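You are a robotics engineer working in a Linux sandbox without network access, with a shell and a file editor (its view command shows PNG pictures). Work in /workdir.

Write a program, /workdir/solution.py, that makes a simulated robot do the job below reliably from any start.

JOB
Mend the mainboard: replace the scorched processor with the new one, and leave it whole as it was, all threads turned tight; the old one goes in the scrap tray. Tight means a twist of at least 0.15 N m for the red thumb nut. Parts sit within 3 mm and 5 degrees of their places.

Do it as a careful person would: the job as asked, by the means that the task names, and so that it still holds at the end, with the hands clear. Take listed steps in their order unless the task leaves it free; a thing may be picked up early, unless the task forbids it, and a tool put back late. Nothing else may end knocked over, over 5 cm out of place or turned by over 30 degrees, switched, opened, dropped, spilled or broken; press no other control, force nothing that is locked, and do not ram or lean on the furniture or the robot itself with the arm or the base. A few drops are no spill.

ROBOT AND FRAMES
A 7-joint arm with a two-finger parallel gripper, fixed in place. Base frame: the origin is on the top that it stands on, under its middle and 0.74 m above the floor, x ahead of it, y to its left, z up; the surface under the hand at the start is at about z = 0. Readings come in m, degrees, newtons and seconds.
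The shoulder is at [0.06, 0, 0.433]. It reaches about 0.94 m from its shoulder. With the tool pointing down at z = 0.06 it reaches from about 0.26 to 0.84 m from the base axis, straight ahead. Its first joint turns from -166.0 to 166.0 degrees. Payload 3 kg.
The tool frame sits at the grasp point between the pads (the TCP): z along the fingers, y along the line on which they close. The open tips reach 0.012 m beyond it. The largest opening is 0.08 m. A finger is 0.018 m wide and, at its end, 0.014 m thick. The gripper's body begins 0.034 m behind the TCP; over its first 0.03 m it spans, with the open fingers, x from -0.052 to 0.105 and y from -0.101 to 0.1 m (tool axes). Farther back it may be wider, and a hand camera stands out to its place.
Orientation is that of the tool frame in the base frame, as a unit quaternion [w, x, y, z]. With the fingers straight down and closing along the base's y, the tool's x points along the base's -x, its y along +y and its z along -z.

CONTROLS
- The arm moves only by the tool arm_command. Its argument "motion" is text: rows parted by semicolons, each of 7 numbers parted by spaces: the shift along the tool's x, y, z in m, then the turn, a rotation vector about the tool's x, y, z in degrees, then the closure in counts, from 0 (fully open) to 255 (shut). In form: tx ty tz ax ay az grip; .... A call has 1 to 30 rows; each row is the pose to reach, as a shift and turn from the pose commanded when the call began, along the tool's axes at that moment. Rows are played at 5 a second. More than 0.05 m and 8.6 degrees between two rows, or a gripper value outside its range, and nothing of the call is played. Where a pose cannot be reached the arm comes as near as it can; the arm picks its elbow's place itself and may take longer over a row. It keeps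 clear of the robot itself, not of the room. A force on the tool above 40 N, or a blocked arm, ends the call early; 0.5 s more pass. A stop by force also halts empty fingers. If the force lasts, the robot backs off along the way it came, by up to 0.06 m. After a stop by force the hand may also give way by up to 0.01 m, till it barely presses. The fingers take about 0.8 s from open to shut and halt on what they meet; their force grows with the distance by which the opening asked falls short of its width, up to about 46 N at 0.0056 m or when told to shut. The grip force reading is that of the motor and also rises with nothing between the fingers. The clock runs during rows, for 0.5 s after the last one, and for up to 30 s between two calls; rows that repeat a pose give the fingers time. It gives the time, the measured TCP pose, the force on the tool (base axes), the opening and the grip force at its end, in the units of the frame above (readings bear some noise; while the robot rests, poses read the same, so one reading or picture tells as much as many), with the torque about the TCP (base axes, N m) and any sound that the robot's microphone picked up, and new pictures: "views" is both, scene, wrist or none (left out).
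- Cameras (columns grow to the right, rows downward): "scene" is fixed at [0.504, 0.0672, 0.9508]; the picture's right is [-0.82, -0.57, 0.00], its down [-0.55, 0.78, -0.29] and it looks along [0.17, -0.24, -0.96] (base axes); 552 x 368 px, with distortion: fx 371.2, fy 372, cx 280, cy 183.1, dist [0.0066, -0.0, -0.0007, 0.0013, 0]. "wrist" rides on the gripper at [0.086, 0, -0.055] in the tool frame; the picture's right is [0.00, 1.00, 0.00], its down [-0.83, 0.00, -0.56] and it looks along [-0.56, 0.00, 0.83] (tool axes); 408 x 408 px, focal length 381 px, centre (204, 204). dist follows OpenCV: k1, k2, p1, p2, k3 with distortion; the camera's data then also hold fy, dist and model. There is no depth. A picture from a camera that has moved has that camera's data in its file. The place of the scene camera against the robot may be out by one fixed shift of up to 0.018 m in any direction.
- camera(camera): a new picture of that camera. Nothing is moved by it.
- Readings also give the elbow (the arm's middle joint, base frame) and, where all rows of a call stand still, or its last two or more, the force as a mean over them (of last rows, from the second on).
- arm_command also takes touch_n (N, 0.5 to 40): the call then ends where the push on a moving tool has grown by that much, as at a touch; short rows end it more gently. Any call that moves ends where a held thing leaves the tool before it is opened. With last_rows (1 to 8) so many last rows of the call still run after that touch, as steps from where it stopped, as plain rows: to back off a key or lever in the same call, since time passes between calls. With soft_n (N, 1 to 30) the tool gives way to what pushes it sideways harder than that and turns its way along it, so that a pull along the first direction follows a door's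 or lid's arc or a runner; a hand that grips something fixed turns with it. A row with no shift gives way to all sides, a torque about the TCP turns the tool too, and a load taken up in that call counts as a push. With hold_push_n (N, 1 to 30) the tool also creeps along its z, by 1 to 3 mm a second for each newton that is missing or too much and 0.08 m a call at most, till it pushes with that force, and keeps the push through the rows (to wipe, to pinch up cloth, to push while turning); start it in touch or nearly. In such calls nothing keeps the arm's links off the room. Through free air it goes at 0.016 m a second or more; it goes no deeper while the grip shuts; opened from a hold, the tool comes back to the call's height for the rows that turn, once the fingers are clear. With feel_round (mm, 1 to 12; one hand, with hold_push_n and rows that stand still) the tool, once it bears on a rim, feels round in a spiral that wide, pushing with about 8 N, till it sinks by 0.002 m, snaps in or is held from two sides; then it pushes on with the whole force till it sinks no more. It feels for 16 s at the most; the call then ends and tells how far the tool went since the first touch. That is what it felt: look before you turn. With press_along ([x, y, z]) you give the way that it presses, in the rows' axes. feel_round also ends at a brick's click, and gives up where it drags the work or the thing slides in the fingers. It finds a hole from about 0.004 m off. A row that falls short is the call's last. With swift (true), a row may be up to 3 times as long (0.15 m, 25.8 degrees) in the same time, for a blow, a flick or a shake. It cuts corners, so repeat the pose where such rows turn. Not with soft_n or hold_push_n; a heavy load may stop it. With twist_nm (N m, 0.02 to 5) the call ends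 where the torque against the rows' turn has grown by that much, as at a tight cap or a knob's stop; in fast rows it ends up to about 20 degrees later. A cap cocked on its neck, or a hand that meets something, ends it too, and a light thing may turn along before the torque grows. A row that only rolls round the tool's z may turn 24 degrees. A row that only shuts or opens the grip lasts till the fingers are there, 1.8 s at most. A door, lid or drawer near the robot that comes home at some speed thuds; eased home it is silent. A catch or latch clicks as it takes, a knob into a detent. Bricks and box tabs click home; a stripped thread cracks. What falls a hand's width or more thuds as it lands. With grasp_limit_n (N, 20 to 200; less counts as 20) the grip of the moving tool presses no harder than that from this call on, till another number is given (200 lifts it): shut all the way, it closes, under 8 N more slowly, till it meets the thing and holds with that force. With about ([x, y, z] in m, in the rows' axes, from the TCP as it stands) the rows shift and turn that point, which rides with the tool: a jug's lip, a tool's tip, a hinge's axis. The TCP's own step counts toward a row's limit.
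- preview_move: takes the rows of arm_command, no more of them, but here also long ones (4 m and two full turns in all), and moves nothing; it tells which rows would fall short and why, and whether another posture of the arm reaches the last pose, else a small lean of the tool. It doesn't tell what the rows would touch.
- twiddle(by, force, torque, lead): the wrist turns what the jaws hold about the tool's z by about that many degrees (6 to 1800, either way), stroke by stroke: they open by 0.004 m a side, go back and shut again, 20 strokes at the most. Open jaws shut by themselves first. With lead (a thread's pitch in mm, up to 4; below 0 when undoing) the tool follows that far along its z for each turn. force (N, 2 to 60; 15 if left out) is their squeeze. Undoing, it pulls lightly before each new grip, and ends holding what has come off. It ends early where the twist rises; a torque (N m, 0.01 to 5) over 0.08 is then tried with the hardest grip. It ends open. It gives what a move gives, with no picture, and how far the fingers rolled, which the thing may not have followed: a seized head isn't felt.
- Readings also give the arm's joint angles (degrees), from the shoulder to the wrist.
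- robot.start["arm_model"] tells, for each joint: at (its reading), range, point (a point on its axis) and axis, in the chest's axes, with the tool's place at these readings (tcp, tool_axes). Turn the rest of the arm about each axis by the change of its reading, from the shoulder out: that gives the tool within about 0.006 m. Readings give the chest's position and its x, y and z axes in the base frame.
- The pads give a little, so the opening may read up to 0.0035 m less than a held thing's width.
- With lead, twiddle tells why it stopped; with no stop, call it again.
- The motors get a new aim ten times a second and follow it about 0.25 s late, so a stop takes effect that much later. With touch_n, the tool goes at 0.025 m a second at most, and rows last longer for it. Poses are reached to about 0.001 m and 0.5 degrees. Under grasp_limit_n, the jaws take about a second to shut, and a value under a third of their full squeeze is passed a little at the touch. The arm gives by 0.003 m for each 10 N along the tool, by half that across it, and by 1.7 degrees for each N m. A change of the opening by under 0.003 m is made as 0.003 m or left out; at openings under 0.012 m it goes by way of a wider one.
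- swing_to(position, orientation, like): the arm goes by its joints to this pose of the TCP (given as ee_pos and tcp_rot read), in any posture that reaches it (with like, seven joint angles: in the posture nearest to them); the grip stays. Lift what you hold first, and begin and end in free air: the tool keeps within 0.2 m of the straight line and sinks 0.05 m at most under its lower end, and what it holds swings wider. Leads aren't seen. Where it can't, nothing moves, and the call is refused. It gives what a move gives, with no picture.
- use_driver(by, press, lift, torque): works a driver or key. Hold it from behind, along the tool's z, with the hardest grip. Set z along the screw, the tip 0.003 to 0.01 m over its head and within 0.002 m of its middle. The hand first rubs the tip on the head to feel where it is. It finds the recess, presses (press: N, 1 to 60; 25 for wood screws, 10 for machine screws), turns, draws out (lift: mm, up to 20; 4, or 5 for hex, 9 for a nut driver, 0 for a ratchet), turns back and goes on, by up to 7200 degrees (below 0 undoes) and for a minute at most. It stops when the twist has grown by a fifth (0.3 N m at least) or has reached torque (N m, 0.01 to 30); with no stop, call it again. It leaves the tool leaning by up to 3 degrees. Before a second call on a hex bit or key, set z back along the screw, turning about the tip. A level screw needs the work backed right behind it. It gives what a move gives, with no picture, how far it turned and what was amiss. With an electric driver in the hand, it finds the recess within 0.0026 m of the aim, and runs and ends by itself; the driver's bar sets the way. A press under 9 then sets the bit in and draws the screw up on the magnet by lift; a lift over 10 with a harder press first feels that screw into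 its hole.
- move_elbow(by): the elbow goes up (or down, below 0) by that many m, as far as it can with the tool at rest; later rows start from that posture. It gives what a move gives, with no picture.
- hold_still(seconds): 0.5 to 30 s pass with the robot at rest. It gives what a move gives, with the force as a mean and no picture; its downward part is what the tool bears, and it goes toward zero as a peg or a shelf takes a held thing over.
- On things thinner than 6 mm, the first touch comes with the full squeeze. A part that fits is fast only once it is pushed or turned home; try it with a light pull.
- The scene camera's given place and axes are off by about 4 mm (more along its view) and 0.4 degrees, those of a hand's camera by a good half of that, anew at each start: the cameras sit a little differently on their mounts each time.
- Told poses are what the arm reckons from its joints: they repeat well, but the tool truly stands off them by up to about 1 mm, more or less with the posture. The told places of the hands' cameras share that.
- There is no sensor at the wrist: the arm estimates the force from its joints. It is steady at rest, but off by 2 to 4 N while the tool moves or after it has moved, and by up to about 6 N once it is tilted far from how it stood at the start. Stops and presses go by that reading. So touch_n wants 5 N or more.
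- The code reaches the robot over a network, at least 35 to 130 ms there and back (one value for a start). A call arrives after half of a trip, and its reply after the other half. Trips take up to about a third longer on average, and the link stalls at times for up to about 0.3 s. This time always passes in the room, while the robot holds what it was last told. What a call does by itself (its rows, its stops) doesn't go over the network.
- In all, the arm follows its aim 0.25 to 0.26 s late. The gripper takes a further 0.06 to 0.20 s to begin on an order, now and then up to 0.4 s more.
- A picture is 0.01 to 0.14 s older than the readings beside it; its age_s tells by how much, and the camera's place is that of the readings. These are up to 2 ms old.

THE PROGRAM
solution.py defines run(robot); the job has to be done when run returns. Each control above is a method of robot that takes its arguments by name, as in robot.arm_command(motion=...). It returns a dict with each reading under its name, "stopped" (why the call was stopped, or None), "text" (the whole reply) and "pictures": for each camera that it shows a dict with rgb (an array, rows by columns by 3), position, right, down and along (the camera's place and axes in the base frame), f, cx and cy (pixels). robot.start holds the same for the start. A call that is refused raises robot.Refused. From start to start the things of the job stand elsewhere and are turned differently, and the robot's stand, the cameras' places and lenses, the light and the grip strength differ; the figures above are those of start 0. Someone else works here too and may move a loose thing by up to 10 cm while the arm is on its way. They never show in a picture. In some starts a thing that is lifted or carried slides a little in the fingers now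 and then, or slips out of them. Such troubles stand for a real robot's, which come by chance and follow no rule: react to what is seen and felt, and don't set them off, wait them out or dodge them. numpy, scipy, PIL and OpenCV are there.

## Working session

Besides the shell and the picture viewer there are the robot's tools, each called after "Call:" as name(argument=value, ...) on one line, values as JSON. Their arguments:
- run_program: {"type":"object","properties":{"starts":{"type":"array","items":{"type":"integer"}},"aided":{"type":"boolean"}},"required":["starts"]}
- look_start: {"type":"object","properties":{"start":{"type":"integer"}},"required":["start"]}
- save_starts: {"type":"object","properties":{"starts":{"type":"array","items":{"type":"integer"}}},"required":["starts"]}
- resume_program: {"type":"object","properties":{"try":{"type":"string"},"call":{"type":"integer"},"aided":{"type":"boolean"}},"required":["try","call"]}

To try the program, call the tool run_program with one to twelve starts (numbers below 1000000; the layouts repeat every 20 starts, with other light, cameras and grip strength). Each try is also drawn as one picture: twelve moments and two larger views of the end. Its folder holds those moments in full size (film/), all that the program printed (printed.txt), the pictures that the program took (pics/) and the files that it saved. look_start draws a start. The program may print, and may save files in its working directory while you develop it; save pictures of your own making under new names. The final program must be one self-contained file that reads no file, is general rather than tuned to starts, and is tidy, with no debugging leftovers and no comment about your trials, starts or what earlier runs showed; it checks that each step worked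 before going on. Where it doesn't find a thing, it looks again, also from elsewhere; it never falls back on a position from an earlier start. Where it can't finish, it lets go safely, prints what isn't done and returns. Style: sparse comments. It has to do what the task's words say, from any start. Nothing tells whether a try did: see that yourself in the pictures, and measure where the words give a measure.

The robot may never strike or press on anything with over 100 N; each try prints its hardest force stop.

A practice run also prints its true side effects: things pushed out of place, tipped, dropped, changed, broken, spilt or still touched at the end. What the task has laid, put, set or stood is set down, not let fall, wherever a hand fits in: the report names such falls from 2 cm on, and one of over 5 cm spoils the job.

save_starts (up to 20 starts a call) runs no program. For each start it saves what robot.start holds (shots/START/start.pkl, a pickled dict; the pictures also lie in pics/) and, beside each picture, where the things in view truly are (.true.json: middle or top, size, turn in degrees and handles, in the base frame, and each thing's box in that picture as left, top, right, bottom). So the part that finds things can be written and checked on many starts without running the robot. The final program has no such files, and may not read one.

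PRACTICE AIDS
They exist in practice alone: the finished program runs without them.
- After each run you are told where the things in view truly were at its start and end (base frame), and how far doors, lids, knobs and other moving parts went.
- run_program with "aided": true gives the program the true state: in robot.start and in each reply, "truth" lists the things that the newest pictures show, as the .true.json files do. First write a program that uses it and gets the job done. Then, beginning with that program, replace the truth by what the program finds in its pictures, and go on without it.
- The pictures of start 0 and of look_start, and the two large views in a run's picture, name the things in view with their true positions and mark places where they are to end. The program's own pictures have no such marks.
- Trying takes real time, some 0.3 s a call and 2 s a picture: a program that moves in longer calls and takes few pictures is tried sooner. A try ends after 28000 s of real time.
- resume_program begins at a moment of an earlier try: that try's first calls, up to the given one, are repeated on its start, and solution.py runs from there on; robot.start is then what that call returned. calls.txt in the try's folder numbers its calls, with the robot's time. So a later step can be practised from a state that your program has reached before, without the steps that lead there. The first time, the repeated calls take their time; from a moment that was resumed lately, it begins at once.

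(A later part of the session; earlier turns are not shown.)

```bash
cd /workdir; cat src/e_fitting.py src/f_ground.py src/g_arm.py
```

```text
# ---------------------------------------------------------------- fitting

GLARE = 0.55  # pixels by which a bright ground eats into the dark nuts


def visible_edges(view, model, pose, boxes):
    edges = model.edges(pose.inv()(view.eye.p))
    return edges[view.sees(pose(edges[:, :3]), boxes)]


def edge_normals(view, pose, edges):
    points = edges[:, :3]
    uv = view.project(pose(points))
    normal = unit(view.project(pose(points + 0.1 * edges[:, 3:6])) - uv)[:, ::-1] * [1, -1]
    inward = view.project(pose(points + 0.1 * edges[:, 6:9])) - uv
    return normal * np.sign((normal * inward).sum(1))[:, None]


def contrast(slope, edges):
    channel = edges[:, 9].astype(int)
    return np.where(channel == ANY, np.sqrt(np.einsum('...c,...c', slope, slope)) / 1.7,
                    np.einsum('...c,...c', slope, CHANNELS[channel]))


class Fit:
    """A model's edges paired with those of one picture."""

    def __init__(self, view, model, pose, reach, boxes):
        self.view, self.pose = view, pose
        edges = visible_edges(view, model, pose, boxes)
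        self.expected = len(edges)
        self.points, self.normal, self.found = np.zeros((0, 3)), np.zeros((0, 2)), np.zeros((0, 2))
        if len(edges):
            self.pair(edges, reach)

    def pair(self, edges, reach):
        view, points = self.view, edges[:, :3]
        uv, normal = view.project(self.pose(points)), edge_normals(view, self.pose, edges)
        tangent = normal[:, ::-1] * [1, -1]
        offsets = np.arange(-reach - 1, reach + 1.01, 0.5)
        across = uv + offsets[:, None, None] * normal
        colour = sum(view.sample(across + k * tangent) for k in (-1.2, 0, 1.2)) / 3
        rise = contrast(colour[2:] - colour[:-2], edges).T
        before, here, after = rise[:, :-2], rise[:, 1:-1], rise[:, 2:]
        offsets = offsets[2:-2]
        peak = (here >= before) & (here > after) & (here > 2.5)
        merit = peak * np.sqrt(np.abs(here)) * np.exp(-0.7 * (offsets / reach) ** 2)
        chosen = merit.argmax(1)
        keep = np.flatnonzero(merit.max(1) > 0)
        at = keep, chosen[keep]
        bend = before[at] - 2 * here[at] + after[at]
        shift = offsets[at[1]] + 0.25 * (before[at] - after[at]) / bend
        self.points, self.normal = points[keep], normal[keep]
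        shift -= GLARE * (edges[keep, 9] == RED)
        self.found = uv[keep] + shift[:, None] * normal[keep]

    def misses(self, pose=None):
        pose = self.pose if pose is None else pose
        return ((self.view.project(pose(self.points)) - self.found) * self.normal).sum(1)

    @property
    def score(self):
        return (np.abs(self.misses()) < 1.2).sum() / (self.expected + 5)


Match = namedtuple('Match', 'pose score fits')
POSSIBLE, LIKELY, SURE, CERTAIN = 0.4, 0.5, 0.62, 0.78
LOOSE = (3, 3, 3, 4, 4, 3)


def descend(residuals, x, rounds=3):
    """Gauss-Newton; residuals(x) gives the values and their weights."""
    for _ in range(rounds):
        values, weights = residuals(x)
        slopes = np.stack([(residuals(x + 0.01 * e)[0] - values) / 0.01 for e in np.eye(len(x))], 1)
        x = x - np.linalg.lstsq(slopes * weights[:, None], values * weights, rcond=None)[0]
    return x


def track(views, model, guess, freedom, boxes=(), reach=12, frame=None):
    """Pull a model onto the pictures; freedom is the spread allowed along the frame's axes."""
    freedom = np.maximum(np.array(freedom, float), 1e-3)
    frame = frame or guess
    inner, step = frame.inv() @ guess, np.zeros(6)
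    for reach in np.geomspace(reach, 2, 5):
        fits = [Fit(view, model, frame.nudged(step) @ inner, reach, boxes) for view in views]

        def residuals(x):
            pose = frame.nudged(x) @ inner
            miss = np.concatenate([fit.misses(pose) for fit in fits])
            weight = 1 / (1 + (miss / (0.4 * reach)) ** 2)
            return np.r_[miss, x], np.r_[weight / (0.4 * reach), 1 / freedom]

        step = descend(residuals, step)
    pose = frame.nudged(step) @ inner
    pose.R = Rotation.from_matrix(pose.R).as_matrix()
    fits = [Fit(view, model, pose, 2, boxes) for view in views]
    return Match(pose, np.mean([fit.score for fit in fits]), fits)


def ranked(matches):
    return sorted(matches, key=lambda match: -match.score)


def best(matches):
    return max(matches, key=lambda match: match.score)


def hunt(views, model, guess, freedom, boxes):
    """Track from ever farther round a guess, as a neighbouring edge may catch a single try."""
    matches = []
    for shift in sorted(grid(0, 8, 4).reshape(-1, 3), key=np.linalg.norm):
        matches.append(track(views, model, guess.shifted(shift), freedom, boxes, 8))
        if matches[-1].score > CERTAIN:
            break
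    return best(matches)


def patches(view, model, z, count):
    """Middles of the likeliest patches of a part's colour, taken to lie at height z."""
    axis = view.eye.R[:, 2]
    distance = (z - view.eye.p[2]) / axis[2]
    cell = max(model.radius / 12, distance / 250)
    points = grid(view.eye.p + distance * axis, distance, cell)
    paint = view.sample(view.project(points), view.paint(model.colour)) * view.sees(points)
    spread = 0.7 * model.radius / cell
    paint = cv2.morphologyEx(paint, cv2.MORPH_CLOSE, disc(round(1.3 * spread)))
    merit = cv2.GaussianBlur(paint, (0, 0), spread) - cv2.GaussianBlur(paint, (0, 0), 2 * spread)
    peak = (merit == cv2.dilate(merit, np.ones((9, 9)))) & (merit > 0.01)
    return points[peak][np.argsort(-merit[peak])[:count]]


def scan(view, model, middle, attitudes, boxes):
    """The place near a patch, and the attitude, at which the model's edges stand out best."""
    pixels = max(1.0, 0.5 * model.grain * view.focal[0] / np.linalg.norm(middle - view.eye.p))
    image = cv2.GaussianBlur(view.rgb, (0, 0), 0.7 * pixels)
    shifts = grid(0, 21, model.grain).reshape(-1, 1, 3)
    slides = view.project(middle + shifts) - view.project(middle)
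    record, found = -np.inf, None
    for attitude in attitudes:
        pose = Pose(middle, attitude) @ Pose(-model.middle)
        edges = visible_edges(view, model, pose, boxes)
        edges = edges[::len(edges) // 120 + 1]
        if len(edges) < 15:
            continue
        uv = view.project(pose(edges[:, :3])) + slides
        across = pixels * edge_normals(view, pose, edges)
        slope = view.sample(uv + across, image) - view.sample(uv - across, image)
        merit = np.tanh(contrast(slope, edges) / 15).sum(1) / (len(edges) + 10)
        if merit.max() > record:
            record, found = merit.max(), pose.shifted(shifts[merit.argmax(), 0])
    return found


def search(view, model, level=0.0, lean=0.0, boxes=(), count=4):
    """Matches of a part that rests at about that level and lean, anywhere in the picture, best first."""
    yaws = np.arange(0, 360 if lean else model.period, np.degrees(model.grain / model.radius))
    leans = [rot('y', lean) @ rot('z', spin) for spin in range(0, model.period if lean else 1, 30)]
    freedom = (8, 8, 8, 8, 8, 5) if lean else (5, 5, 0.5, 0, 0, 5)
    matches = []
    for middle in patches(view, model, level + (leans[0] @ model.middle)[2], count):
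        poses = [scan(view, model, middle, [rot('z', yaw) @ each for yaw in yaws], boxes) for each in leans]
        if any(poses):
            matches.append(best(track([view], model, pose, freedom, boxes, 4, Pose(pose(model.middle)))
                                for pose in poses if pose))
    return ranked(matches)


def cross_bearing(sighting, view, model, boxes):
    """Settle how high a sighted part lies, by a second picture from another side."""
    first = sighting.fits[0].view
    middle = sighting.pose(model.middle)
    ray = (middle - first.eye.p) / (middle - first.eye.p)[2]
    shifts = [ray * (z - sighting.pose.p[2]) for z in np.arange(-2, 65, 3)]
    match = best(track([first, view], model, sighting.pose.shifted(shift), LOOSE, boxes, 6, Pose(middle + shift))
                 for shift in shifts)
    return hunt([first, view], model, match.pose, LOOSE, boxes)


def solve_mount(fits):
    """The wrist camera's true seat on the hand, from one board seen from several sides."""
    start = flat(np.mean([fit.pose.p for fit in fits], 0) * [1, 1, 0], fits[0].pose.yaw)
    weights = [0.8 / (1 + (fit.misses() / 0.8) ** 2) for fit in fits]
    spread = np.r_[3, 3, 3, 0.4, 0.4, 0.4, 50, 50, 0.7, 0.05, 0.05, 50,
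                   [0.3, 0.3, 0.3, 0.06, 0.06, 0.06] * len(fits)]

    def residuals(x):
        misses = []
        for fit, wobble in zip(fits, x[12:].reshape(-1, 6)):
            fit.view.remount(x[:6])
            misses.append(fit.misses(start.nudged(x[6:12] + wobble)))
        return np.concatenate(misses + [x]), np.concatenate(weights + [1 / spread])

    x = descend(residuals, np.zeros(len(spread)))
    return x[:6], start.nudged(x[6:12])


# ---------------------------------------------------------------- room on the bench

REACH = (330, 790)
WRIST_MIDDLE, WRIST_PLAY = 45, 140
HAND_BODY = [(-110, 57, -106, 106)]


def wrist_turn(p, yaw):
    """How far the wrist is from the middle of its range with the hand at this place and yaw."""
    return wrap(yaw - bearing(p) - WRIST_MIDDLE)


def handy_yaw(p, yaw):
    """This yaw, or the opposite one where the wrist has no room for it."""
    return yaw if abs(wrist_turn(p, yaw)) < WRIST_PLAY - 15 else yaw + 180


def underside(opening):
    """Points under the fingers and the body of the hand, in the tool's frame."""
    fingers = [(x, side * (opening / 2 + y), z) for x in (-9, -3, 3, 9) for side in (-1, 1)
               for y, z in ((0, 12), (7, 12), (14, 12), (20, 0), (26, -15))]
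    return np.vstack([fingers, lattice((-52, -101, -34), (105, 101, -34), 14)])


def covered(pose, rectangles, points):
    x, y, _ = np.moveaxis(pose.inv()(points), -1, 0)
    return np.any([(x > x0) & (x < x1) & (y > y0) & (y < y1) for x0, x1, y0, y1 in rectangles], 0)


def opened(mask, radius):
    return cv2.morphologyEx(np.uint8(mask), cv2.MORPH_OPEN, disc(radius))


class Ground:
    """A map of the bare bench round the board, and of where the hand should not hang low."""

    CELL = 3.0

    def __init__(self, views, board):
        self.centre, self.points = board.p, grid(board.p, 360, self.CELL)
        off_board = np.abs(board.inv()(self.points) - BOARD.middle)[..., :2].max(-1) - 75
        plain, self.free = np.any([self.surfaces(view, off_board) for view in views], 0)
        bench = opened(self.free | (off_board < 10), 12)
        cv2.fillConvexPoly(bench, cv2.convexHull(cv2.findNonZero(bench)), 1)
        clutter = cv2.dilate(opened(~plain & (bench == 0), 6), disc(4))
        self.hazard = self.inset(1 - cv2.erode(bench, disc(4))) * np.float32(0.1 + 0.9 * clutter)

    def inset(self, mask):
        return cv2.distanceTransform(np.uint8(mask), cv2.DIST_L2, 5) * self.CELL

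    def surfaces(self, view, off_board):
        """Wide plain areas, and those of them that are the bench top."""
        image = np.log(cv2.GaussianBlur(view.rgb, (0, 0), 1.2) + 10)
        colour = view.sample(view.project(self.points), image)
        rough = cv2.morphologyEx(colour.mean(2), cv2.MORPH_GRADIENT, disc(1))
        plain = view.sees(self.points) & (off_board > 0) & (rough < 0.14)
        border = plain & (off_board < 50)
        if not border.any():
            return plain, border
        colour -= np.median(colour[border], 0)
        alike = plain & (np.ptp(colour, axis=2) < 0.12) & (np.abs(colour.mean(2) + 0.1) < 0.35)
        count, regions = cv2.connectedComponents(opened(alike, 7), connectivity=4)
        touching = np.bincount(regions[border], minlength=count) > 40
        return opened(plain, 7) > 0, touching[regions] & (regions > 0)

    def danger(self, points):
        cells = np.clip((points - self.points[0, 0]) // self.CELL, 0, len(self.points) - 1).astype(int)
        return self.hazard[cells[:, 1], cells[:, 0]].max()

    def reserve(self, pose, rectangles):
        self.free &= ~covered(pose, rectangles, self.points)

    def spot(self, footprint, near, tall=()):
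        """The best place for a part and the fingers round it, with the hand off the tall points."""
        room, reach = self.inset(self.free), apart(self.points, 0)
        local = grid(0, 156, self.CELL)
        record, found = -np.inf, None
        for turn in range(-180, 180, 15):
            pose = flat((0, 0, 0), near.yaw + turn)
            gap = cv2.erode(room, np.uint8(covered(pose, footprint, local)))
            hazard = cv2.dilate(self.hazard, np.uint8(covered(pose, HAND_BODY, local)))
            fine = (gap > 0) & (reach > REACH[0]) & (reach < REACH[1])
            fine &= np.abs(wrist_turn(np.moveaxis(self.points, -1, 0), pose.yaw)) < WRIST_PLAY
            for point in tall:
                fine &= ~covered(pose, np.add(HAND_BODY, (-12, 12, -12, 12)), point - self.points)
            merit = np.minimum(gap, 20) - hazard - 0.04 * apart(self.points, near.p) - 0.02 * abs(turn)
            merit[~fine] = -np.inf
            if merit.max() > record:
                record, found = merit.max(), pose.shifted(self.points.reshape(-1, 3)[merit.argmax()])
        return found


# ---------------------------------------------------------------- the arm

class Mishap(Exception):
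    """A step went wrong, and may be tried again."""


class Stuck(Exception):
    """The job cannot go on."""


class Arm:
    """The robot's controls, by way of poses in the base frame.

    The tool follows its aim in jerks of almost a millimetre, so moves start from the
    aim, which is kept as a running mean of the readings.
    """

    def __init__(self, robot):
        self.robot, self.reading = robot, robot.start
        self.aim, self.aim_readings = self.pose, 1
        self.camera = self.pose.inv() @ View(robot.start['pictures']['wrist']).told
        self.mount = np.zeros(6)
        self.closure = self.counts(self.width)
        self.held_width = None

    @staticmethod
    def counts(width):
        return int(np.clip(round(255 * (1 - width / 80)), 0, 255))

    @property
    def pose(self):
        w, x, y, z = self.reading['tcp_rot']
        return Pose(np.array(self.reading['ee_pos']) / MM, Rotation.from_quat([x, y, z, w]).as_matrix())

    @property
    def width(self):
        return self.reading['width'] / MM

    @property
    def yaw(self):
        """The hand's yaw, counted on past a half turn as the wrist joint is."""
        rough = bearing(self.aim.p) - self.reading['joint angles'][6]
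        return rough + wrap(self.aim.yaw - rough)

    def view(self, camera='wrist'):
        picture = self.robot.camera(camera=camera)['pictures'][camera]
        return View(picture, self.mount, self.camera, self.width) if camera == 'wrist' else View(picture)

    def update_aim(self, end):
        if self.reading['stopped']:
            way = unit(end.p - self.aim.p)
            end = end.shifted(way * ((self.pose.p - end.p) @ way))
        error = end.step_to(self.pose)
        self.aim_readings = 1 if np.abs(error).max() > 2.5 else min(self.aim_readings + 1, 6)
        self.aim = end.nudged(error / self.aim_readings)

    def play(self, path, **options):
        rows = (self.aim.step_to(pose) * [MM, MM, MM, 1, 1, 1] for pose in path)
        motion = '; '.join(' '.join(f'{v:.5f}' for v in row) + f' {self.closure}' for row in rows)
        self.reading = self.robot.arm_command(motion=motion, **options)
        self.update_aim(path[-1])
        stopped = self.reading['stopped']
        if self.held_width and self.width < self.held_width - 4:
            self.held_width = None
            raise Mishap('the part slipped out of the fingers')
        if 'out of reach' in self.reading['text']:
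            raise Mishap('a pose was out of reach')
        if stopped and 'touch_n' not in options:
            raise Mishap(stopped)
        return stopped

    def follow(self, path, **options):
        """Lead the tool through these poses; tell whether a touch ended it."""
        return any(self.play(path[first:first + 22], **options) for first in range(0, len(path), 22))

    def route(self, target, stride):
        """A straight way to a pose, turning the way that the wrist has room for."""
        turn = wrap(target.yaw - self.yaw)
        if abs(turn) > 5:
            turn = bearing(target.p) + WRIST_MIDDLE + wrist_turn(target.p, target.yaw) - self.yaw
        return straight(self.aim, target, stride, turn)

    def go(self, target, stride=40.0, **options):
        return self.follow(self.route(target, stride), **options)

    def rise(self, by, stride=20.0, **options):
        return self.go(self.aim.raised(by), stride, **options)

    def raise_elbow(self):
        """Turns of the hand let the elbow sink to one side, from where it may swing round."""
        if abs(self.reading['joint angles'][2]) > 20:
            self.reading = self.robot.move_elbow(by=0.2)

    def untangle(self):
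        if abs(self.reading['joint angles'][2]) > 75:
            self.go(self.aim.at_height(300))
            self.reading = self.robot.swing_to(position=self.reading['ee_pos'],
                                               orientation=self.reading['tcp_rot'],
                                               like=[bearing(self.aim.p), 20, 0, 120, 0, 40, -45])
            self.aim, self.aim_readings = self.pose, 1

    def feel(self, target, beyond=0.0):
        """Feel the way straight to a pose; tell how far short of it a touch ended it, if one did."""
        way, touch = unit(target.p - self.aim.p), None
        if (target.p - self.aim.p) @ way > 16 and self.go(target.shifted(-13 * way), 4, touch_n=7):
            touch = (target.p - self.pose.p) @ way
        for _ in range(5):
            if not self.go(target.shifted(beyond * way), 1, touch_n=5):
                return None
            earlier, touch = touch, (target.p - self.pose.p) @ way
            if touch < 0.7 or (earlier is not None and earlier - touch < 0.5):
                break
        return touch

    def jaws(self, width):
        self.held_width = None
        if self.closure != self.counts(width) or abs(self.width - width) > 3:
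            self.closure = self.counts(width)
            self.play([self.aim])

    def grasp(self, squeeze):
        self.closure = 255
        self.play([self.aim], grasp_limit_n=squeeze)
        self.held_width = self.width if self.width > 2 else None

    def twiddle(self, **options):
        self.held_width = None
        self.reading = self.robot.twiddle(**options)
        self.aim, self.aim_readings = self.pose, 1
        self.closure = 255 if self.reading['gripper_force'] > 5 else self.counts(self.width)
        return self.reading['stopped']

    def wring(self, opening):
        """One clockwise stroke with the hardest grip; tell the twist that letting go releases."""
        self.grasp(200)
        self.play([self.aim.turned(angle) for angle in (12, 24, 36, 46, 52, 56, 60)])
        wound = self.reading['torque'][2]
        self.jaws(opening)
        twist = wound - self.reading['torque'][2]
        self.play([self.aim.turned(angle) for angle in (-20, -40, -60)])
        return twist
```

```bash
cd /workdir; cat src/z_dev.py dev/x_drop.py dev/after.sh dev/sum.sh dev/build.sh dev/data.py dev/pv.py
```

```text
# ================================================================ DEV ONLY
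import sys as _sys, pickle as _pickle, traceback as _tb, json as _json
np.set_printoptions(suppress=True, precision=2, linewidth=200)
_NAMES = ('processor', 'finned cooler', 'red thumb nut', 'scorched processor', 'mainboard', 'scrap tray', 'chip stand')
_LOG = open('log.txt', 'w')
_print = print
def print(*a): _print(*a); _print('##', *a, file=_LOG, flush=True)
def _log(*a): _print(*a, file=_LOG, flush=True)
def _where():
    return '>'.join(f.name for f in _tb.extract_stack() if f.filename == _where.__code__.co_filename and not f.name.startswith(('_', '<', 'run', 'attempt', 'play', 'follow', 'go')))
class _Spy:
    def __init__(s, r):
        s.r = r; s.start = r.start; s.Refused = r.Refused; s.n = 0; s.seen = {}; s.views = {}; s.last = r.start; s.hook = None
    def __getattr__(s, name):
        def _call(**k):
            r = getattr(s.r, name)(**k); s.n += 1
            if name == 'camera':
                _log(s.n, 'PIC', k['camera'], _where())
                s.views[s.n] = dict(cam=(_J[0].arm.camera.p.tolist(), _J[0].arm.camera.R.tolist()), p=s.last['ee_pos'], q=s.last['tcp_rot'], w=s.last['width'], where=_where(), truth=r.get('truth'), mount=list(_J[0].arm.mount))
                for t in r.get('truth') or []:
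                    if t['name'] in _NAMES and 'centre' in t:
                        key = (t['name'], tuple(t['centre']), t['tilt'], tuple(t['foot_top_z']), round(t['yaw']) % 360)
                        if key not in s.seen:
                            s.seen[key] = 1; _log('      T', t['name'], np.round(np.array(t['centre']) * 1e3), t['yaw'], t['tilt'], t['foot_top_z'])
                return r
            s.last = r
            q = r['tcp_rot']; P = Pose(np.array(r['ee_pos']) * 1e3, Rotation.from_quat([q[1], q[2], q[3], q[0]]).as_matrix())
            extra = ' | '.join(l[:150] for l in r['text'].split('\n') if not l.startswith(('chest', 'elbow', 'truth', 'time', 'ee_pos', 'tcp_rot', 'force:', 'torque', 'width', 'gripper_f', 'joint', 'mean force')))
            o = {a: b for a, b in k.items() if a != 'motion'}
            _log(s.n, f"t{r['time']:.0f}", _where(), o or '', np.round(P.p, 1), f"y{P.yaw:.1f} tl{180 - P.tilt:.1f} F{r['force']} Tz{r['torque'][2]} w{r['width'] * 1e3:.1f}/{r['gripper_force']} q3,7 {r['joint angles'][2]:.0f},{r['joint angles'][6]:.0f}", extra.replace('the force on the tool changed by as much as was asked; the commanded pose', 'TOUCH')[:260])
            if s.hook: s.hook(s, r)
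            return s.last
        return _call
_track = track
def track(views, model, guess, freedom, boxes=(), reach=12, frame=None):
    m = _track(views, model, guess, freedom, boxes, reach, frame)
    name = {id(v): k for k, v in globals().items() if k in ('BOARD', 'NUT', 'CHIP', 'COOLER', 'TRAY')}[id(model)]
    caller = _sys._getframe(1).f_code.co_name
    names = [x.name for x in _tb.extract_stack()][:-1]
    caller = [n for n in names if not n.startswith('<') and n not in ('best', 'fit', 'hunt')][-1]
    f = frame or guess
    text = ' '.join(map(str, ('      fit', caller, name, f'{m.score:.2f}/{m.fits[-1].expected}', np.round(m.pose.p, 2), f'y{m.pose.yaw:.2f} tl{m.pose.tilt:.1f}', 'd', f.step_to(m.pose @ guess.inv() @ f))))
    if caller == 'watch_load': text += f' grip {(f.inv() @ m.pose).p}'
    m.fits[0].text = text
    if not {'best', 'hunt', 'watch_load'} & set(names) and (m.score > 0.45 or caller != 'search'): _log(text)
    return m
_best = best
def best(ms):
    ms = list(ms); m = _best(ms)
    if m.score > 0.45 or 'fit search' not in m.fits[0].text: _log(m.fits[0].text, f'*{[x is m for x in ms].index(True)}/{len(ms)} first {ms[0].score:.2f}')
    return m
_wring = Arm.wring
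def _wring2(self, *a):
    t = _wring(self, *a); T = self.robot.r.camera(camera='wrist').get('truth') if self.robot.start.get('truth') else None; self.robot.n += T is not None
    if T is not None: self.robot.views[self.robot.n] = dict(where='skip')
    _log(f'   >> twist {t:.2f}', [(x['yaw'], x['foot_top_z'][0]) for x in T or [] if x['name'] == 'red thumb nut' and apart(np.array(x['centre']) * 1e3, self.aim.p) < 10]); return t
Arm.wring = _wring2
_J = []
_init = Job.__init__
def _init2(self, arm):
    _init(self, arm); _J.append(self)
Job.__init__ = _init2
_attempt = Job.attempt
_STATES = {}
def _attempt2(self, step, **k):
    robot = self.arm.robot; self.arm.robot = None; reading = self.arm.reading; self.arm.reading = None
    def _flat(o):
        if isinstance(o, Pose): return ('P', o.p.tolist(), o.R.tolist())
        return o
    _STATES[robot.n] = dict(mount=list(self.arm.mount), closure=self.arm.closure, parts={p.name: (_flat(p.pose), p.mounted) for p in self.parts + [self.board, self.tray]})
    self.arm.robot = robot; self.arm.reading = reading
    _log('==== STEP', len(_STATES) - 1, 'at call', robot.n)
    return _attempt(self, step, **k)
Job.attempt = _attempt2
_run = run
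def run(robot):
    spy = _Spy(robot)
    try:
        if '_setup' in globals(): _setup(spy)
        _run(spy)
    except Exception:
        _log(_tb.format_exc()); _print(_tb.format_exc())
    finally:
        _print('\n' * 3000)
        _json.dump(spy.views, open('views.json', 'w')); _json.dump(_STATES, open('states.json', 'w'))

_play = Arm.play
_D = dict(rng=None, left={})
_DROPS = {'first nut': 2, 'second nut': 2, 'cooler': 3, 'scorched processor': 2, 'new processor': 2}
_LAST = 7
def _setup(spy):
    _D['rng'] = np.random.default_rng(int(np.asarray(spy.start['pictures']['wrist']['rgb']).sum()))
    _D['left'] = dict(_DROPS)
def _play2(self, path, **options):
    job = _J[0]; rng = _D['rng']
    if job.load and self.held_width and len(path) > 3 and 'touch_n' not in options and _D['left'].get(job.load.name) and rng.random() < 0.8 and 'travel' in _where() and 'stand_up' not in _where():
        _D['left'][job.load.name] -= 1
        k = rng.integers(1, len(path))
        path = (path + [path[-1]] * 3)[:k + 3]
        shut = [255] * k + [self.counts(self.width + 12)] * 3
        rows = [self.aim.step_to(pose) * [MM, MM, MM, 1, 1, 1] for pose in path]
        self.reading = self.robot.arm_command(motion='; '.join(' '.join(f'{v:.5f}' for v in row) + f' {c}' for row, c in zip(rows, shut)))
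        self.update_aim(path[-1]); self.held_width = None
        raise Mishap('FORCED DROP ' + job.load.name)
    return _play(self, path, **options)
Arm.play = _play2
_steps = Job.steps
Job.steps = lambda self: _steps(self)[:_LAST]
# after.sh run pattern nth lines [exclude]
n=$(grep -n "$2" /workdir/runs/$1/log.txt | sed -n "$3p" | cut -d: -f1)
tail -n +$((n-${6:-1})) /workdir/runs/$1/log.txt | grep -v "${5:->jaws\|raise_elbow}" | head -$4 | sed 's/ q3,7 [-0-9,]*//; s/now lies on the row.*//; s/ F\[[^]]*\] Tz[-0-9.]*//; s/^\([0-9]*\) t[0-9]* [a-z_>]*>\([a-z_]*>[a-z_]*\) /\1 \2 /; s/PIC wrist .*>\([a-z_]*>[a-z_]*>view\)/PIC \1/; s/ d \[.*\]//; s/  */ /g' | cut -c1-170
cd /workdir/runs; for d in $1_start*; do echo "== $d: done $(grep -c '## Done' $d/log.txt)"; grep '##\|Error' $d/log.txt | grep -v '## Done' | cut -c1-130 | uniq -c; done
cd /workdir; cat src/[a-e]_*.py > dev/V.py; cat src/[a-y]_*.py > dev/S.py
if [ "$1" = dev ]; then cat dev/S.py src/z_dev.py $2 $3 > solution.py; fi
if [ "$1" = final ]; then cp dev/S.py solution.py; fi
python -c "import ast;ast.parse(open('/workdir/solution.py').read())"
import json,glob,re,numpy as np,cv2
from PIL import Image
from vis import load
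def CAM(S): return S.Pose([86.15,-.05,-53.9],S.Rotation.from_matrix(np.array([[0,-.8269,-.5624],[1,0,0],[0,-.5624,.8269]])).as_matrix())
def toolpose(S,d):
    """tool pose from camera pose with the mount of the run's first picture (nominal if unknown)"""
    cam=S.View(d).told
    nom=S.Pose([85.7,0,-54.5],np.array([[0,-.8265,-.5628],[1,0,0],[0,-.5628,.8265]]))
    return cam@nom.inv()
def runviews(S,run):
    log=json.load(open(f'/workdir/runs/{run}/log.json'))
    fs=sorted(glob.glob(f'/workdir/runs/{run}/pics/*wrist.png'))[1:]
    out=[]
    for f,l in zip(fs,log):
        q=l['q']; tool=S.Pose(np.array(l['p'])*1e3,S.Rotation.from_quat([q[1],q[2],q[3],q[0]]).as_matrix())
        v=S.View(load(f),tool=tool,width=l['w']*1e3); v.truth=l['truth']; v.name=f; out.append(v)
    return out
def fview(S,f,w):
    d=load(f); v=S.View(d,tool=toolpose(S,d),width=w); v.name=str(f); return v
def draw(ms,scale=2,k=-1):
    fits=[m.fits[k] for m in ms]
    v=fits[0].view
    im=cv2.resize(v.rgb.astype(np.uint8),None,fx=scale,fy=scale,interpolation=cv2.INTER_CUBIC)
    for f in fits:
        uv=(v.project(f.pose(f.points))+.5)*scale-.5; m=np.abs(f.misses())
        for p,e in zip(uv,m):
            cv2.circle(im,(int(p[0]*16),int(p[1]*16)),20,(0,255,0) if e<0.6 else (255,255,0) if e<1.2 else (255,0,255),-1,cv2.LINE_AA,4)
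    cv2.putText(im,' '.join(f'{f.score:.2f}' for f in ms),(5,20),0,.7,(255,0,255),2)
    return im
def sheet(ims,cols,out='/workdir/pics/m.png'):
    h=max(i.shape[0] for i in ims);w=max(i.shape[1] for i in ims)
    W=np.zeros((h*((len(ims)+cols-1)//cols),w*cols,3),np.uint8)
    for k,i in enumerate(ims): W[h*(k//cols):h*(k//cols)+i.shape[0],w*(k%cols):w*(k%cols)+i.shape[1]]=i
    Image.fromarray(W).save(out)
def views(S,run,match=''):
    """views of a dev run, by call number"""
    L=json.load(open(f'/workdir/runs/{run}/views.json')); out={}
    fs=[f for f in sorted(glob.glob(f'/workdir/runs/{run}/pics/*.png'),key=lambda f:int(f.split('/')[-1].split('_')[0])) if '/000_' not in f][-len(L):]
    st=[]
    for (n,l),f in list(zip(L.items(),fs))[:25]:
        if 'wrist' in f and l['where']!='skip':
            q=l['q']; tool=S.Pose(np.array(l['p'])*1e3,S.Rotation.from_quat([q[1],q[2],q[3],q[0]]).as_matrix())
            st.append(CAM(S).step_to(tool.inv()@S.View(load(f)).told))
    cam=CAM(S).nudged(np.median(st,0)); views.spread=np.std(st,0); views.med=np.median(st,0)
    for (n,l),f in zip(L.items(),fs):
        if not re.search(match,l['where']) or l['where']=='skip': continue
        q=l['q']; tool=S.Pose(np.array(l['p'])*1e3,S.Rotation.from_quat([q[1],q[2],q[3],q[0]]).as_matrix())
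        v=S.View(load(f),np.array(l['mount']),S.Pose(l['cam'][0],np.array(l['cam'][1])) if 'cam' in l else cam,l['w']*1e3) if 'wrist' in f else S.View(load(f))
        v.truth=l['truth']; v.name=l['where']; v.file=f; out[int(n)]=v
    return out
import S, data, numpy as np, sys, cv2
ims=[]; cache={}
for a in sys.argv[1:]:
    run,ks=a.split(':')
    V=cache.setdefault(run,None) or data.views(S,run,''); cache[run]=V
    for k in map(int,ks.split(',')):
        im=V[k].rgb.astype(np.uint8).copy(); cv2.putText(im,f'{run[-2:]}:{k}',(5,20),0,.7,(255,0,255),2); ims.append(im)
    cache.clear()
data.sheet(ims,min(4,len(ims)))
```

```bash
cd /workdir; sed -i 's/(_flat(p.pose), p.mounted)/(_flat(p.pose), bool(p.mounted))/' src/z_dev.py; sh dev/after.sh 017_start60 FORCED 1 70
```

```text
42 set_down>travel [ 635.8 -145.8 78.3] y120.4 tl0.3 w33.1/0.0 
## Mishap: FORCED DROP first nut
45 gaze>travel [ 441.2 -176.9 369.7] y-21.7 tl0.3 w41.0/0.0 
46 gaze>travel [ 441.3 -176.9 369.7] y-21.7 tl0.3 w41.0/0.0 
47 PIC wide_views>gaze>view
 T red thumb nut [624. -97. 19.] 158.0 180 [0.0, 0.038]
49 gaze>travel [ 483.9 -111. 300.4] y-13.0 tl0.3 w36.1/0.0 
50 PIC gaze>gaze>view
 fit search NUT 0.88/104 [ 712.32 -269.75 0.12] y-0.00 tl0.0 *0/1 first 0.88
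 fit search NUT 0.77/112 [ 693.17 -259.52 17.86] y-28.23 tl79.1 *0/1 first 0.77
 fit search NUT 0.91/98 [651.84 -96.91 2.48] y178.26 tl70.9 *0/1 first 0.91
51 gaze>travel [572.3 48.9 310.9] y-68.6 tl0.1 w36.1/0.1 
52 PIC gaze>gaze>view
 T scorched processor [ 630. -253. 24.] 180.0 0 [0.022, 0.027]
 fit cross_bearing NUT 0.64/116 [655.18 -96.91 -1.93] y178.35 tl72.1 *0/23 first 0.64
 fit cross_bearing NUT 0.65/116 [655.19 -96.98 -1.93] y178.22 tl72.1 *0/25 first 0.65
 fit cross_bearing NUT 0.65/116 [655.19 -96.98 -1.93] y178.22 tl72.1 *0/1 first 0.65
54 gaze>travel [ 478.3 -110.2 370.3] y-13.0 tl5.1 w36.1/0.1 
55 PIC wide_views>gaze>view
 fit search NUT 0.79/101 [ 705.67 -265.94 0.07] y-0.00 tl0.0 *0/1 first 0.79
 fit search NUT 0.47/92 [622.69 -96.19 -0.04] y0.00 tl0.0 *0/1 first 0.47
 fit search NUT 0.83/111 [ 692.65 -258.8 13.37] y-28.37 tl87.4 *0/1 first 0.83
 fit search NUT 0.92/92 [648.69 -97.01 0.25] y177.05 tl57.8 *0/1 first 0.92
56 gaze>travel [571.6 48.9 313.2] y-68.7 tl0.2 w36.1/0.0 
57 PIC gaze>gaze>view
 fit cross_bearing NUT 0.56/110 [647.65 -96.87 1.69] y177.08 tl55.4 *2/23 first 0.55
 fit cross_bearing NUT 0.56/110 [647.12 -96.81 2.25] y177.13 tl54.8 *2/25 first 0.55
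 fit cross_bearing NUT 0.52/98 [622.86 -95.49 0.09] y0.04 tl3.3 *0/23 first 0.52
 fit cross_bearing NUT 0.52/98 [622.24 -94.71 1.18] y0.12 tl3.9 *23/25 first 0.52
 fit cross_bearing NUT 0.56/110 [647.12 -96.81 2.25] y177.13 tl54.8 *0/2 first 0.56
59 gaze>travel [615.8 8.5 299.8] y-83.0 tl0.1 w36.1/0.1 
60 PIC wide_views>gaze>view
 fit search NUT 0.68/111 [ 688.97 -287.1 0.12] y-0.01 tl0.0 *0/1 first 0.68
 fit search NUT 0.70/111 [ 689. -287.12 0.12] y-0.01 tl0.0 *0/1 first 0.70
 fit search NUT 0.77/114 [ 684.86 -266.26 18.52] y-74.76 tl73.6 *0/1 first 0.77
 fit search NUT 0.88/96 [ 627.31 -122.73 -1.98] y94.93 tl63.3 *0/1 first 0.88
 fit search NUT 0.78/114 [ 684.81 -265.95 18.68] y-75.19 tl72.9 *0/1 first 0.78
62 gaze>travel [569.7 44.5 309.3] y-69.2 tl0.1 w36.1/0.1 
63 PIC gaze>gaze>view
 fit cross_bearing NUT 0.75/94 [ 627.13 -122.61 -2.13] y94.83 tl63.1 *2/23 first 0.74
 fit cross_bearing NUT 0.75/94 [ 627.17 -123.26 -3.12] y94.66 tl63.2 *4/25 first 0.73
 fit cross_bearing NUT 0.46/96 [625.49 -91.03 5.92] y0.02 tl2.6 *2/23 first 0.44
 fit cross_bearing NUT 0.48/96 [622.63 -94.28 1.72] y0.06 tl2.6 *5/25 first 0.46
 fit cross_bearing NUT 0.75/94 [ 627.17 -123.26 -3.12] y94.66 tl63.2 *0/2 first 0.75
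64 measure>travel [ 623.9 -114.7 94.8] y87.1 tl0.2 w36.1/0.1 
65 measure>travel [ 627.7 -123. 84.9] y94.6 tl0.1 w36.1/0.1 
66 PIC locate>measure>view
 fit measure NUT 0.54/122 [ 635.44 -125.65 -2.38] y107.22 tl70.4 *16/25 first 0.44
68 gaze>travel [ 601.1 -297.8 300. ] y77.3 tl0.2 w36.1/0.1 
69 PIC wide_views>gaze>view
 fit search NUT 0.76/91 [ 690.31 -239.52 0.04] y-0.00 tl0.0 *0/1 first 0.76
 fit search NUT 0.86/104 [628.59 -68.79 10.69] y-98.22 tl86.3 *0/1 first 0.86
70 gaze>travel [568.1 52.2 312.9] y-68.2 tl0.1 w36.1/0.1 
71 gaze>travel [568.1 52. 312.8] y-68.2 tl0.1 w36.1/0.0 
72 PIC gaze>gaze>view
 fit cross_bearing NUT 0.57/118 [628.7 -65.23 6.96] y-97.11 tl87.0 *2/23 first 0.47
 fit cross_bearing NUT 0.60/120 [628.84 -68.28 10.04] y-98.50 tl86.3 *22/25 first 0.57
 fit cross_bearing NUT 0.60/120 [628.84 -68.28 10.04] y-98.50 tl86.3 *0/1 first 0.60
73 gaze>travel [ 687.8 -169.9 168.2] y-77.5 tl0.2 w36.1/0.0 
74 PIC sightings>gaze>view
 fit cross_bearing NUT 0.28/69 [ 689.52 -220.69 64.01] y-106.44 tl91.4 *21/23 first 0.15
 fit cross_bearing NUT 0.30/70 [ 689.24 -220.53 64.38] y-105.97 tl91.9 *3/25 first 0.28
 fit cross_bearing NUT 0.30/70 [ 689.24 -220.53 64.38] y-105.97 tl91.9 *0/1 first 0.30
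75 gaze>travel [ 437.8 -100.8 300. ] y-13.0 tl5.0 w36.1/0.0 
76 PIC wide_views>gaze>view
 fit search NUT 0.94/104 [656.76 -98.27 1.96] y176.82 tl81.2 *0/1 first 0.94
77 gaze>travel [576.3 48.6 305. ] y-68.8 tl0.1 w36.1/0.1 
78 PIC gaze>gaze>view
 fit cross_bearing NUT 0.66/120 [655.59 -98.34 3.29] y176.35 tl81.2 *2/23 first 0.66
 fit cross_bearing NUT 0.67/120 [655.46 -98.19 3.43] y176.63 tl81.0 *23/25 first 0.65
```

```bash
cd /workdir; sh dev/after.sh 017_start61 FORCED 2 60 '>jaws\|raise_elbow\|travel\|\*.*/2[35] first'; echo; sh dev/after.sh 017_start66 'FORCED DROP second' 1 50 '>jaws\|raise_elbow\|travel\|\*.*/2[35] first'
```

```text
## Mishap: FORCED DROP first nut
95 PIC wide_views>gaze>view
 T red thumb nut [ 562. -389. 19.] 131.0 180 [0.0, 0.038]
98 PIC gaze>gaze>view
 fit search NUT 0.87/104 [ 658.77 -258.04 0.13] y-0.01 tl0.0 *0/1 first 0.87
 fit search NUT 0.55/100 [ 559. -391.51 0. ] y0.00 tl0.0 *0/1 first 0.55
 fit search NUT 0.46/109 [ 544.22 -534.46 -0.01] y-0.00 tl0.0 *0/1 first 0.46
 fit search NUT 0.60/50 [ 460.48 -534.77 0.03] y-0.00 tl0.0 *0/1 first 0.60
 fit search NUT 0.69/114 [ 646.46 -256.35 11.21] y-7.04 tl80.8 *0/1 first 0.69
 fit search NUT 0.95/102 [ 584.2 -408.32 6.75] y140.17 tl82.7 *0/1 first 0.95
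 fit search NUT 0.63/36 [ 460.2 -522.93 12.94] y-117.80 tl87.6 *0/1 first 0.63
100 PIC sightings>gaze>view
 fit cross_bearing NUT 0.62/118 [ 585.82 -409.19 4.79] y141.00 tl83.7 *0/2 first 0.62
102 PIC gaze>gaze>view
 fit cross_bearing NUT 0.56/112 [ 441.99 -476.17 65.68] y-112.08 tl92.5 *0/2 first 0.56
104 PIC gaze>gaze>view
 fit cross_bearing NUT 0.34/98 [ 521.82 -498.56 39.39] y-0.67 tl13.7 *0/1 first 0.34
106 PIC gaze>gaze>view
 fit cross_bearing NUT 0.39/126 [ 515.73 -484.93 59.39] y159.05 tl77.6 *0/1 first 0.39
108 PIC wide_views>gaze>view
 fit search NUT 0.73/98 [ 653.64 -257.28 0.06] y-0.00 tl0.0 *0/1 first 0.73
 fit search NUT 0.51/97 [ 562.38 -386.05 0. ] y-0.00 tl0.0 *0/1 first 0.51
 fit search NUT 0.70/120 [ 647.8 -256.63 -2.86] y-8.30 tl75.3 *0/1 first 0.70
 fit search NUT 0.95/98 [ 582.98 -407.53 1.08] y139.47 tl71.1 *0/1 first 0.95
 fit search NUT 0.48/110 [ 539.8 -521.68 8.13] y162.82 tl79.5 *0/1 first 0.48
110 PIC sightings>gaze>view
 fit cross_bearing NUT 0.61/113 [ 584.4 -408.82 -1.65] y139.34 tl71.1 *0/2 first 0.61
112 PIC gaze>gaze>view
 fit cross_bearing NUT 0.39/127 [ 516.22 -485.49 57. ] y162.83 tl76.1 *0/1 first 0.39
114 PIC gaze>gaze>view
 fit cross_bearing NUT 0.38/124 [ 446.52 -489.08 51.75] y158.53 tl70.7 *0/1 first 0.38
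117 PIC gaze>gaze>view
 fit cross_bearing NUT 0.37/96 [ 521.71 -498.64 33.88] y-0.46 tl13.3 *0/1 first 0.37
119 PIC gaze>gaze>view
 fit cross_bearing NUT 0.36/98 [ 440.84 -479.03 63.32] y-0.10 tl3.1 *0/1 first 0.36
122 PIC wide_views>gaze>view
 fit search NUT 0.60/90 [ 632.29 -268.04 0.07] y-0.00 tl0.0 *0/1 first 0.60
 fit search NUT 0.51/101 [ 558.7 -389.67 -0.04] y0.00 tl0.0 *0/1 first 0.51
 fit search NUT 0.57/114 [ 628.71 -251.57 21.23] y-79.22 tl97.0 *0/1 first 0.57
 fit search NUT 0.94/104 [ 557.74 -420.82 7.19] y82.04 tl86.7 *0/1 first 0.94
 fit search NUT 0.55/101 [ 574.33 -559.83 7.62] y-89.15 tl84.5 *0/1 first 0.55
 fit search NUT 0.50/120 [ 497.89 -555.55 11.14] y137.88 tl87.5 *0/1 first 0.50
124 PIC sightings>gaze>view
 fit cross_bearing NUT 0.75/109 [ 557.91 -417.84 10. ] y82.20 tl85.8 *0/2 first 0.75
126 PIC locate>measure>view
128 PIC gaze>gaze>view
 fit cross_bearing NUT 0.38/117 [ 573.53 -578.93 -5.29] y-91.88 tl85.3 *0/2 first 0.38
130 PIC gaze>gaze>view
 fit cross_bearing NUT 0.34/123 [ 493.11 -576.44 -4.28] y135.47 tl87.9 *0/1 first 0.34
132 PIC gaze>gaze>view
 fit cross_bearing NUT 0.35/96 [ 509.81 -480.45 61.3 ] y0.13 tl5.9 *0/1 first 0.35
135 PIC wide_views>gaze>view
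 fit search NUT 0.68/111 [ 648.36 -225.04 0.13] y-0.00 tl0.0 *0/1 first 0.68
 fit search NUT 0.70/113 [ 634.82 -243.53 21.12] y51.78 tl77.9 *0/1 first 0.70
 fit search NUT 0.79/97 [ 575.3 -373.39 5.76] y-132.14 tl64.7 *0/1 first 0.79
 fit search NUT 0.71/113 [ 634.67 -243.75 21.18] y51.73 tl77.4 *0/1 first 0.71
138 PIC sightings>gaze>view
 fit cross_bearing NUT 0.54/130 [ 571.08 -378.63 15.57] y-132.71 tl61.6 *0/1 first 0.54
140 PIC wide_views>gaze>view
 fit search NUT 0.49/103 [ 559.27 -392.09 0. ] y0.00 tl0.0 *0/1 first 0.49

## Mishap: FORCED DROP second nut
123 PIC wide_views>gaze>view
 T red thumb nut [ 650. -220. 19.] 6.0 180 [0.0, 0.038]
127 PIC wide_views>gaze>view
 fit search NUT 0.46/104 [ 648.89 -217.52 -0.09] y0.00 tl0.0 *0/1 first 0.46
 fit search NUT 0.88/112 [ 678.44 -226.26 10.58] y170.01 tl92.9 *0/1 first 0.88
129 PIC gaze>gaze>view
 fit cross_bearing NUT 0.61/127 [ 679.26 -226.13 10.02] y170.48 tl93.8 *0/2 first 0.61
132 PIC wide_views>gaze>view
 fit search NUT 0.90/92 [ 474.63 -359.79 -0.16] y-0.25 tl0.0 *0/1 first 0.90
 fit search NUT 0.49/78 [ 727.17 -615.73 -0.04] y0.00 tl0.0 *0/1 first 0.49
 fit search NUT 0.52/120 [ 468.01 -345.8 4.41] y-63.35 tl82.1 *0/1 first 0.52
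 fit search NUT 0.94/98 [ 678. -227.83 -0.35] y167.53 tl72.0 *0/1 first 0.94
 fit search NUT 0.55/77 [ 720.95 -607.65 8.94] y-49.83 tl87.4 *0/1 first 0.55
 fit search NUT 0.52/83 [ 635.76 -566.53 7.35] y-69.62 tl78.5 *0/1 first 0.52
135 PIC gaze>gaze>view
 fit cross_bearing NUT 0.67/116 [ 678.67 -227.87 -1.33] y167.58 tl72.2 *0/1 first 0.67
138 PIC gaze>gaze>view
 fit cross_bearing NUT 0.37/120 [ 617.8 -538.86 42.49] y-73.05 tl81.0 *0/1 first 0.37
141 PIC wide_views>gaze>view
 fit search NUT 0.92/90 [ 473.94 -361.78 -0.1 ] y0.06 tl0.0 *0/1 first 0.92
 fit search NUT 0.47/110 [ 509.24 -590.85 -0.01] y0.00 tl0.0 *0/1 first 0.47
 fit search NUT 0.47/61 [ 681.08 -558.09 -0.02] y-0.00 tl0.0 *0/1 first 0.47
 fit search NUT 0.92/90 [ 478.32 -350.72 11.29] y-110.57 tl87.2 *0/1 first 0.92
 fit search NUT 0.95/98 [ 656.32 -251.14 -3.05] y103.20 tl70.4 *0/1 first 0.95
 fit search NUT 0.57/93 [ 511.71 -589.66 10.12] y-101.58 tl82.5 *0/1 first 0.57
 fit search NUT 0.90/53 [ 683.13 -606.03 9.15] y85.76 tl88.2 *0/1 first 0.90
143 PIC gaze>gaze>view
 fit cross_bearing NUT 0.93/97 [ 655.44 -249.92 -0.35] y102.36 tl70.5 *0/1 first 0.93
 fit cross_bearing NUT 0.93/97 [ 655.44 -249.92 -0.35] y102.36 tl70.5 *0/1 first 0.93
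146 PIC locate>measure>view
149 PIC gaze>gaze>view
 fit cross_bearing NUT 0.45/99 [ 510.17 -595.71 -3.14] y0.17 tl5.8 *1/2 first 0.45
153 PIC wide_views>gaze>view
 fit search NUT 0.84/74 [ 473.74 -359.73 -0.12] y0.04 tl0.0 *0/1 first 0.84
 fit search NUT 0.90/104 [ 661.93 -198.78 10.46] y-120.24 tl85.1 *0/1 first 0.90
156 PIC gaze>gaze>view
 fit cross_bearing NUT 0.61/123 [ 663.99 -195.13 6.27] y-119.86 tl86.5 *0/1 first 0.61
158 PIC wide_views>gaze>view
 fit search NUT 0.94/98 [ 474.92 -360.33 -0.23] y1.51 tl0.0 *0/1 first 0.94
 fit search NUT 0.50/103 [ 646.63 -224.11 -0.06] y0.00 tl0.0 *0/1 first 0.50
 fit search NUT 0.62/114 [ 464.92 -344.36 13.04] y-57.22 tl86.1 *0/1 first 0.62
 fit search NUT 0.95/106 [ 679.69 -229.01 7.92] y165.94 tl89.4 *0/1 first 0.95
160 PIC gaze>gaze>view
 fit cross_bearing NUT 0.66/123 [ 678.96 -228.9 8.52] y165.19 tl89.5 *0/2 first 0.66
162 PIC wide_views>gaze>view
 fit search NUT 0.48/97 [ 647.62 -218.21 -0.02] y0.00 tl0.0 *0/1 first 0.48
 fit search NUT 0.83/24 [ 474.52 -359.53 0.01] y-0.00 tl0.0 *0/1 first 0.83
 fit search NUT 0.94/100 [ 678.86 -222.81 2.54] y176.94 tl77.8 *0/1 first 0.94
 fit search NUT 0.69/11 [ 487.08 -395.04 9.22] y110.42 tl81.7 *0/1 first 0.69
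```

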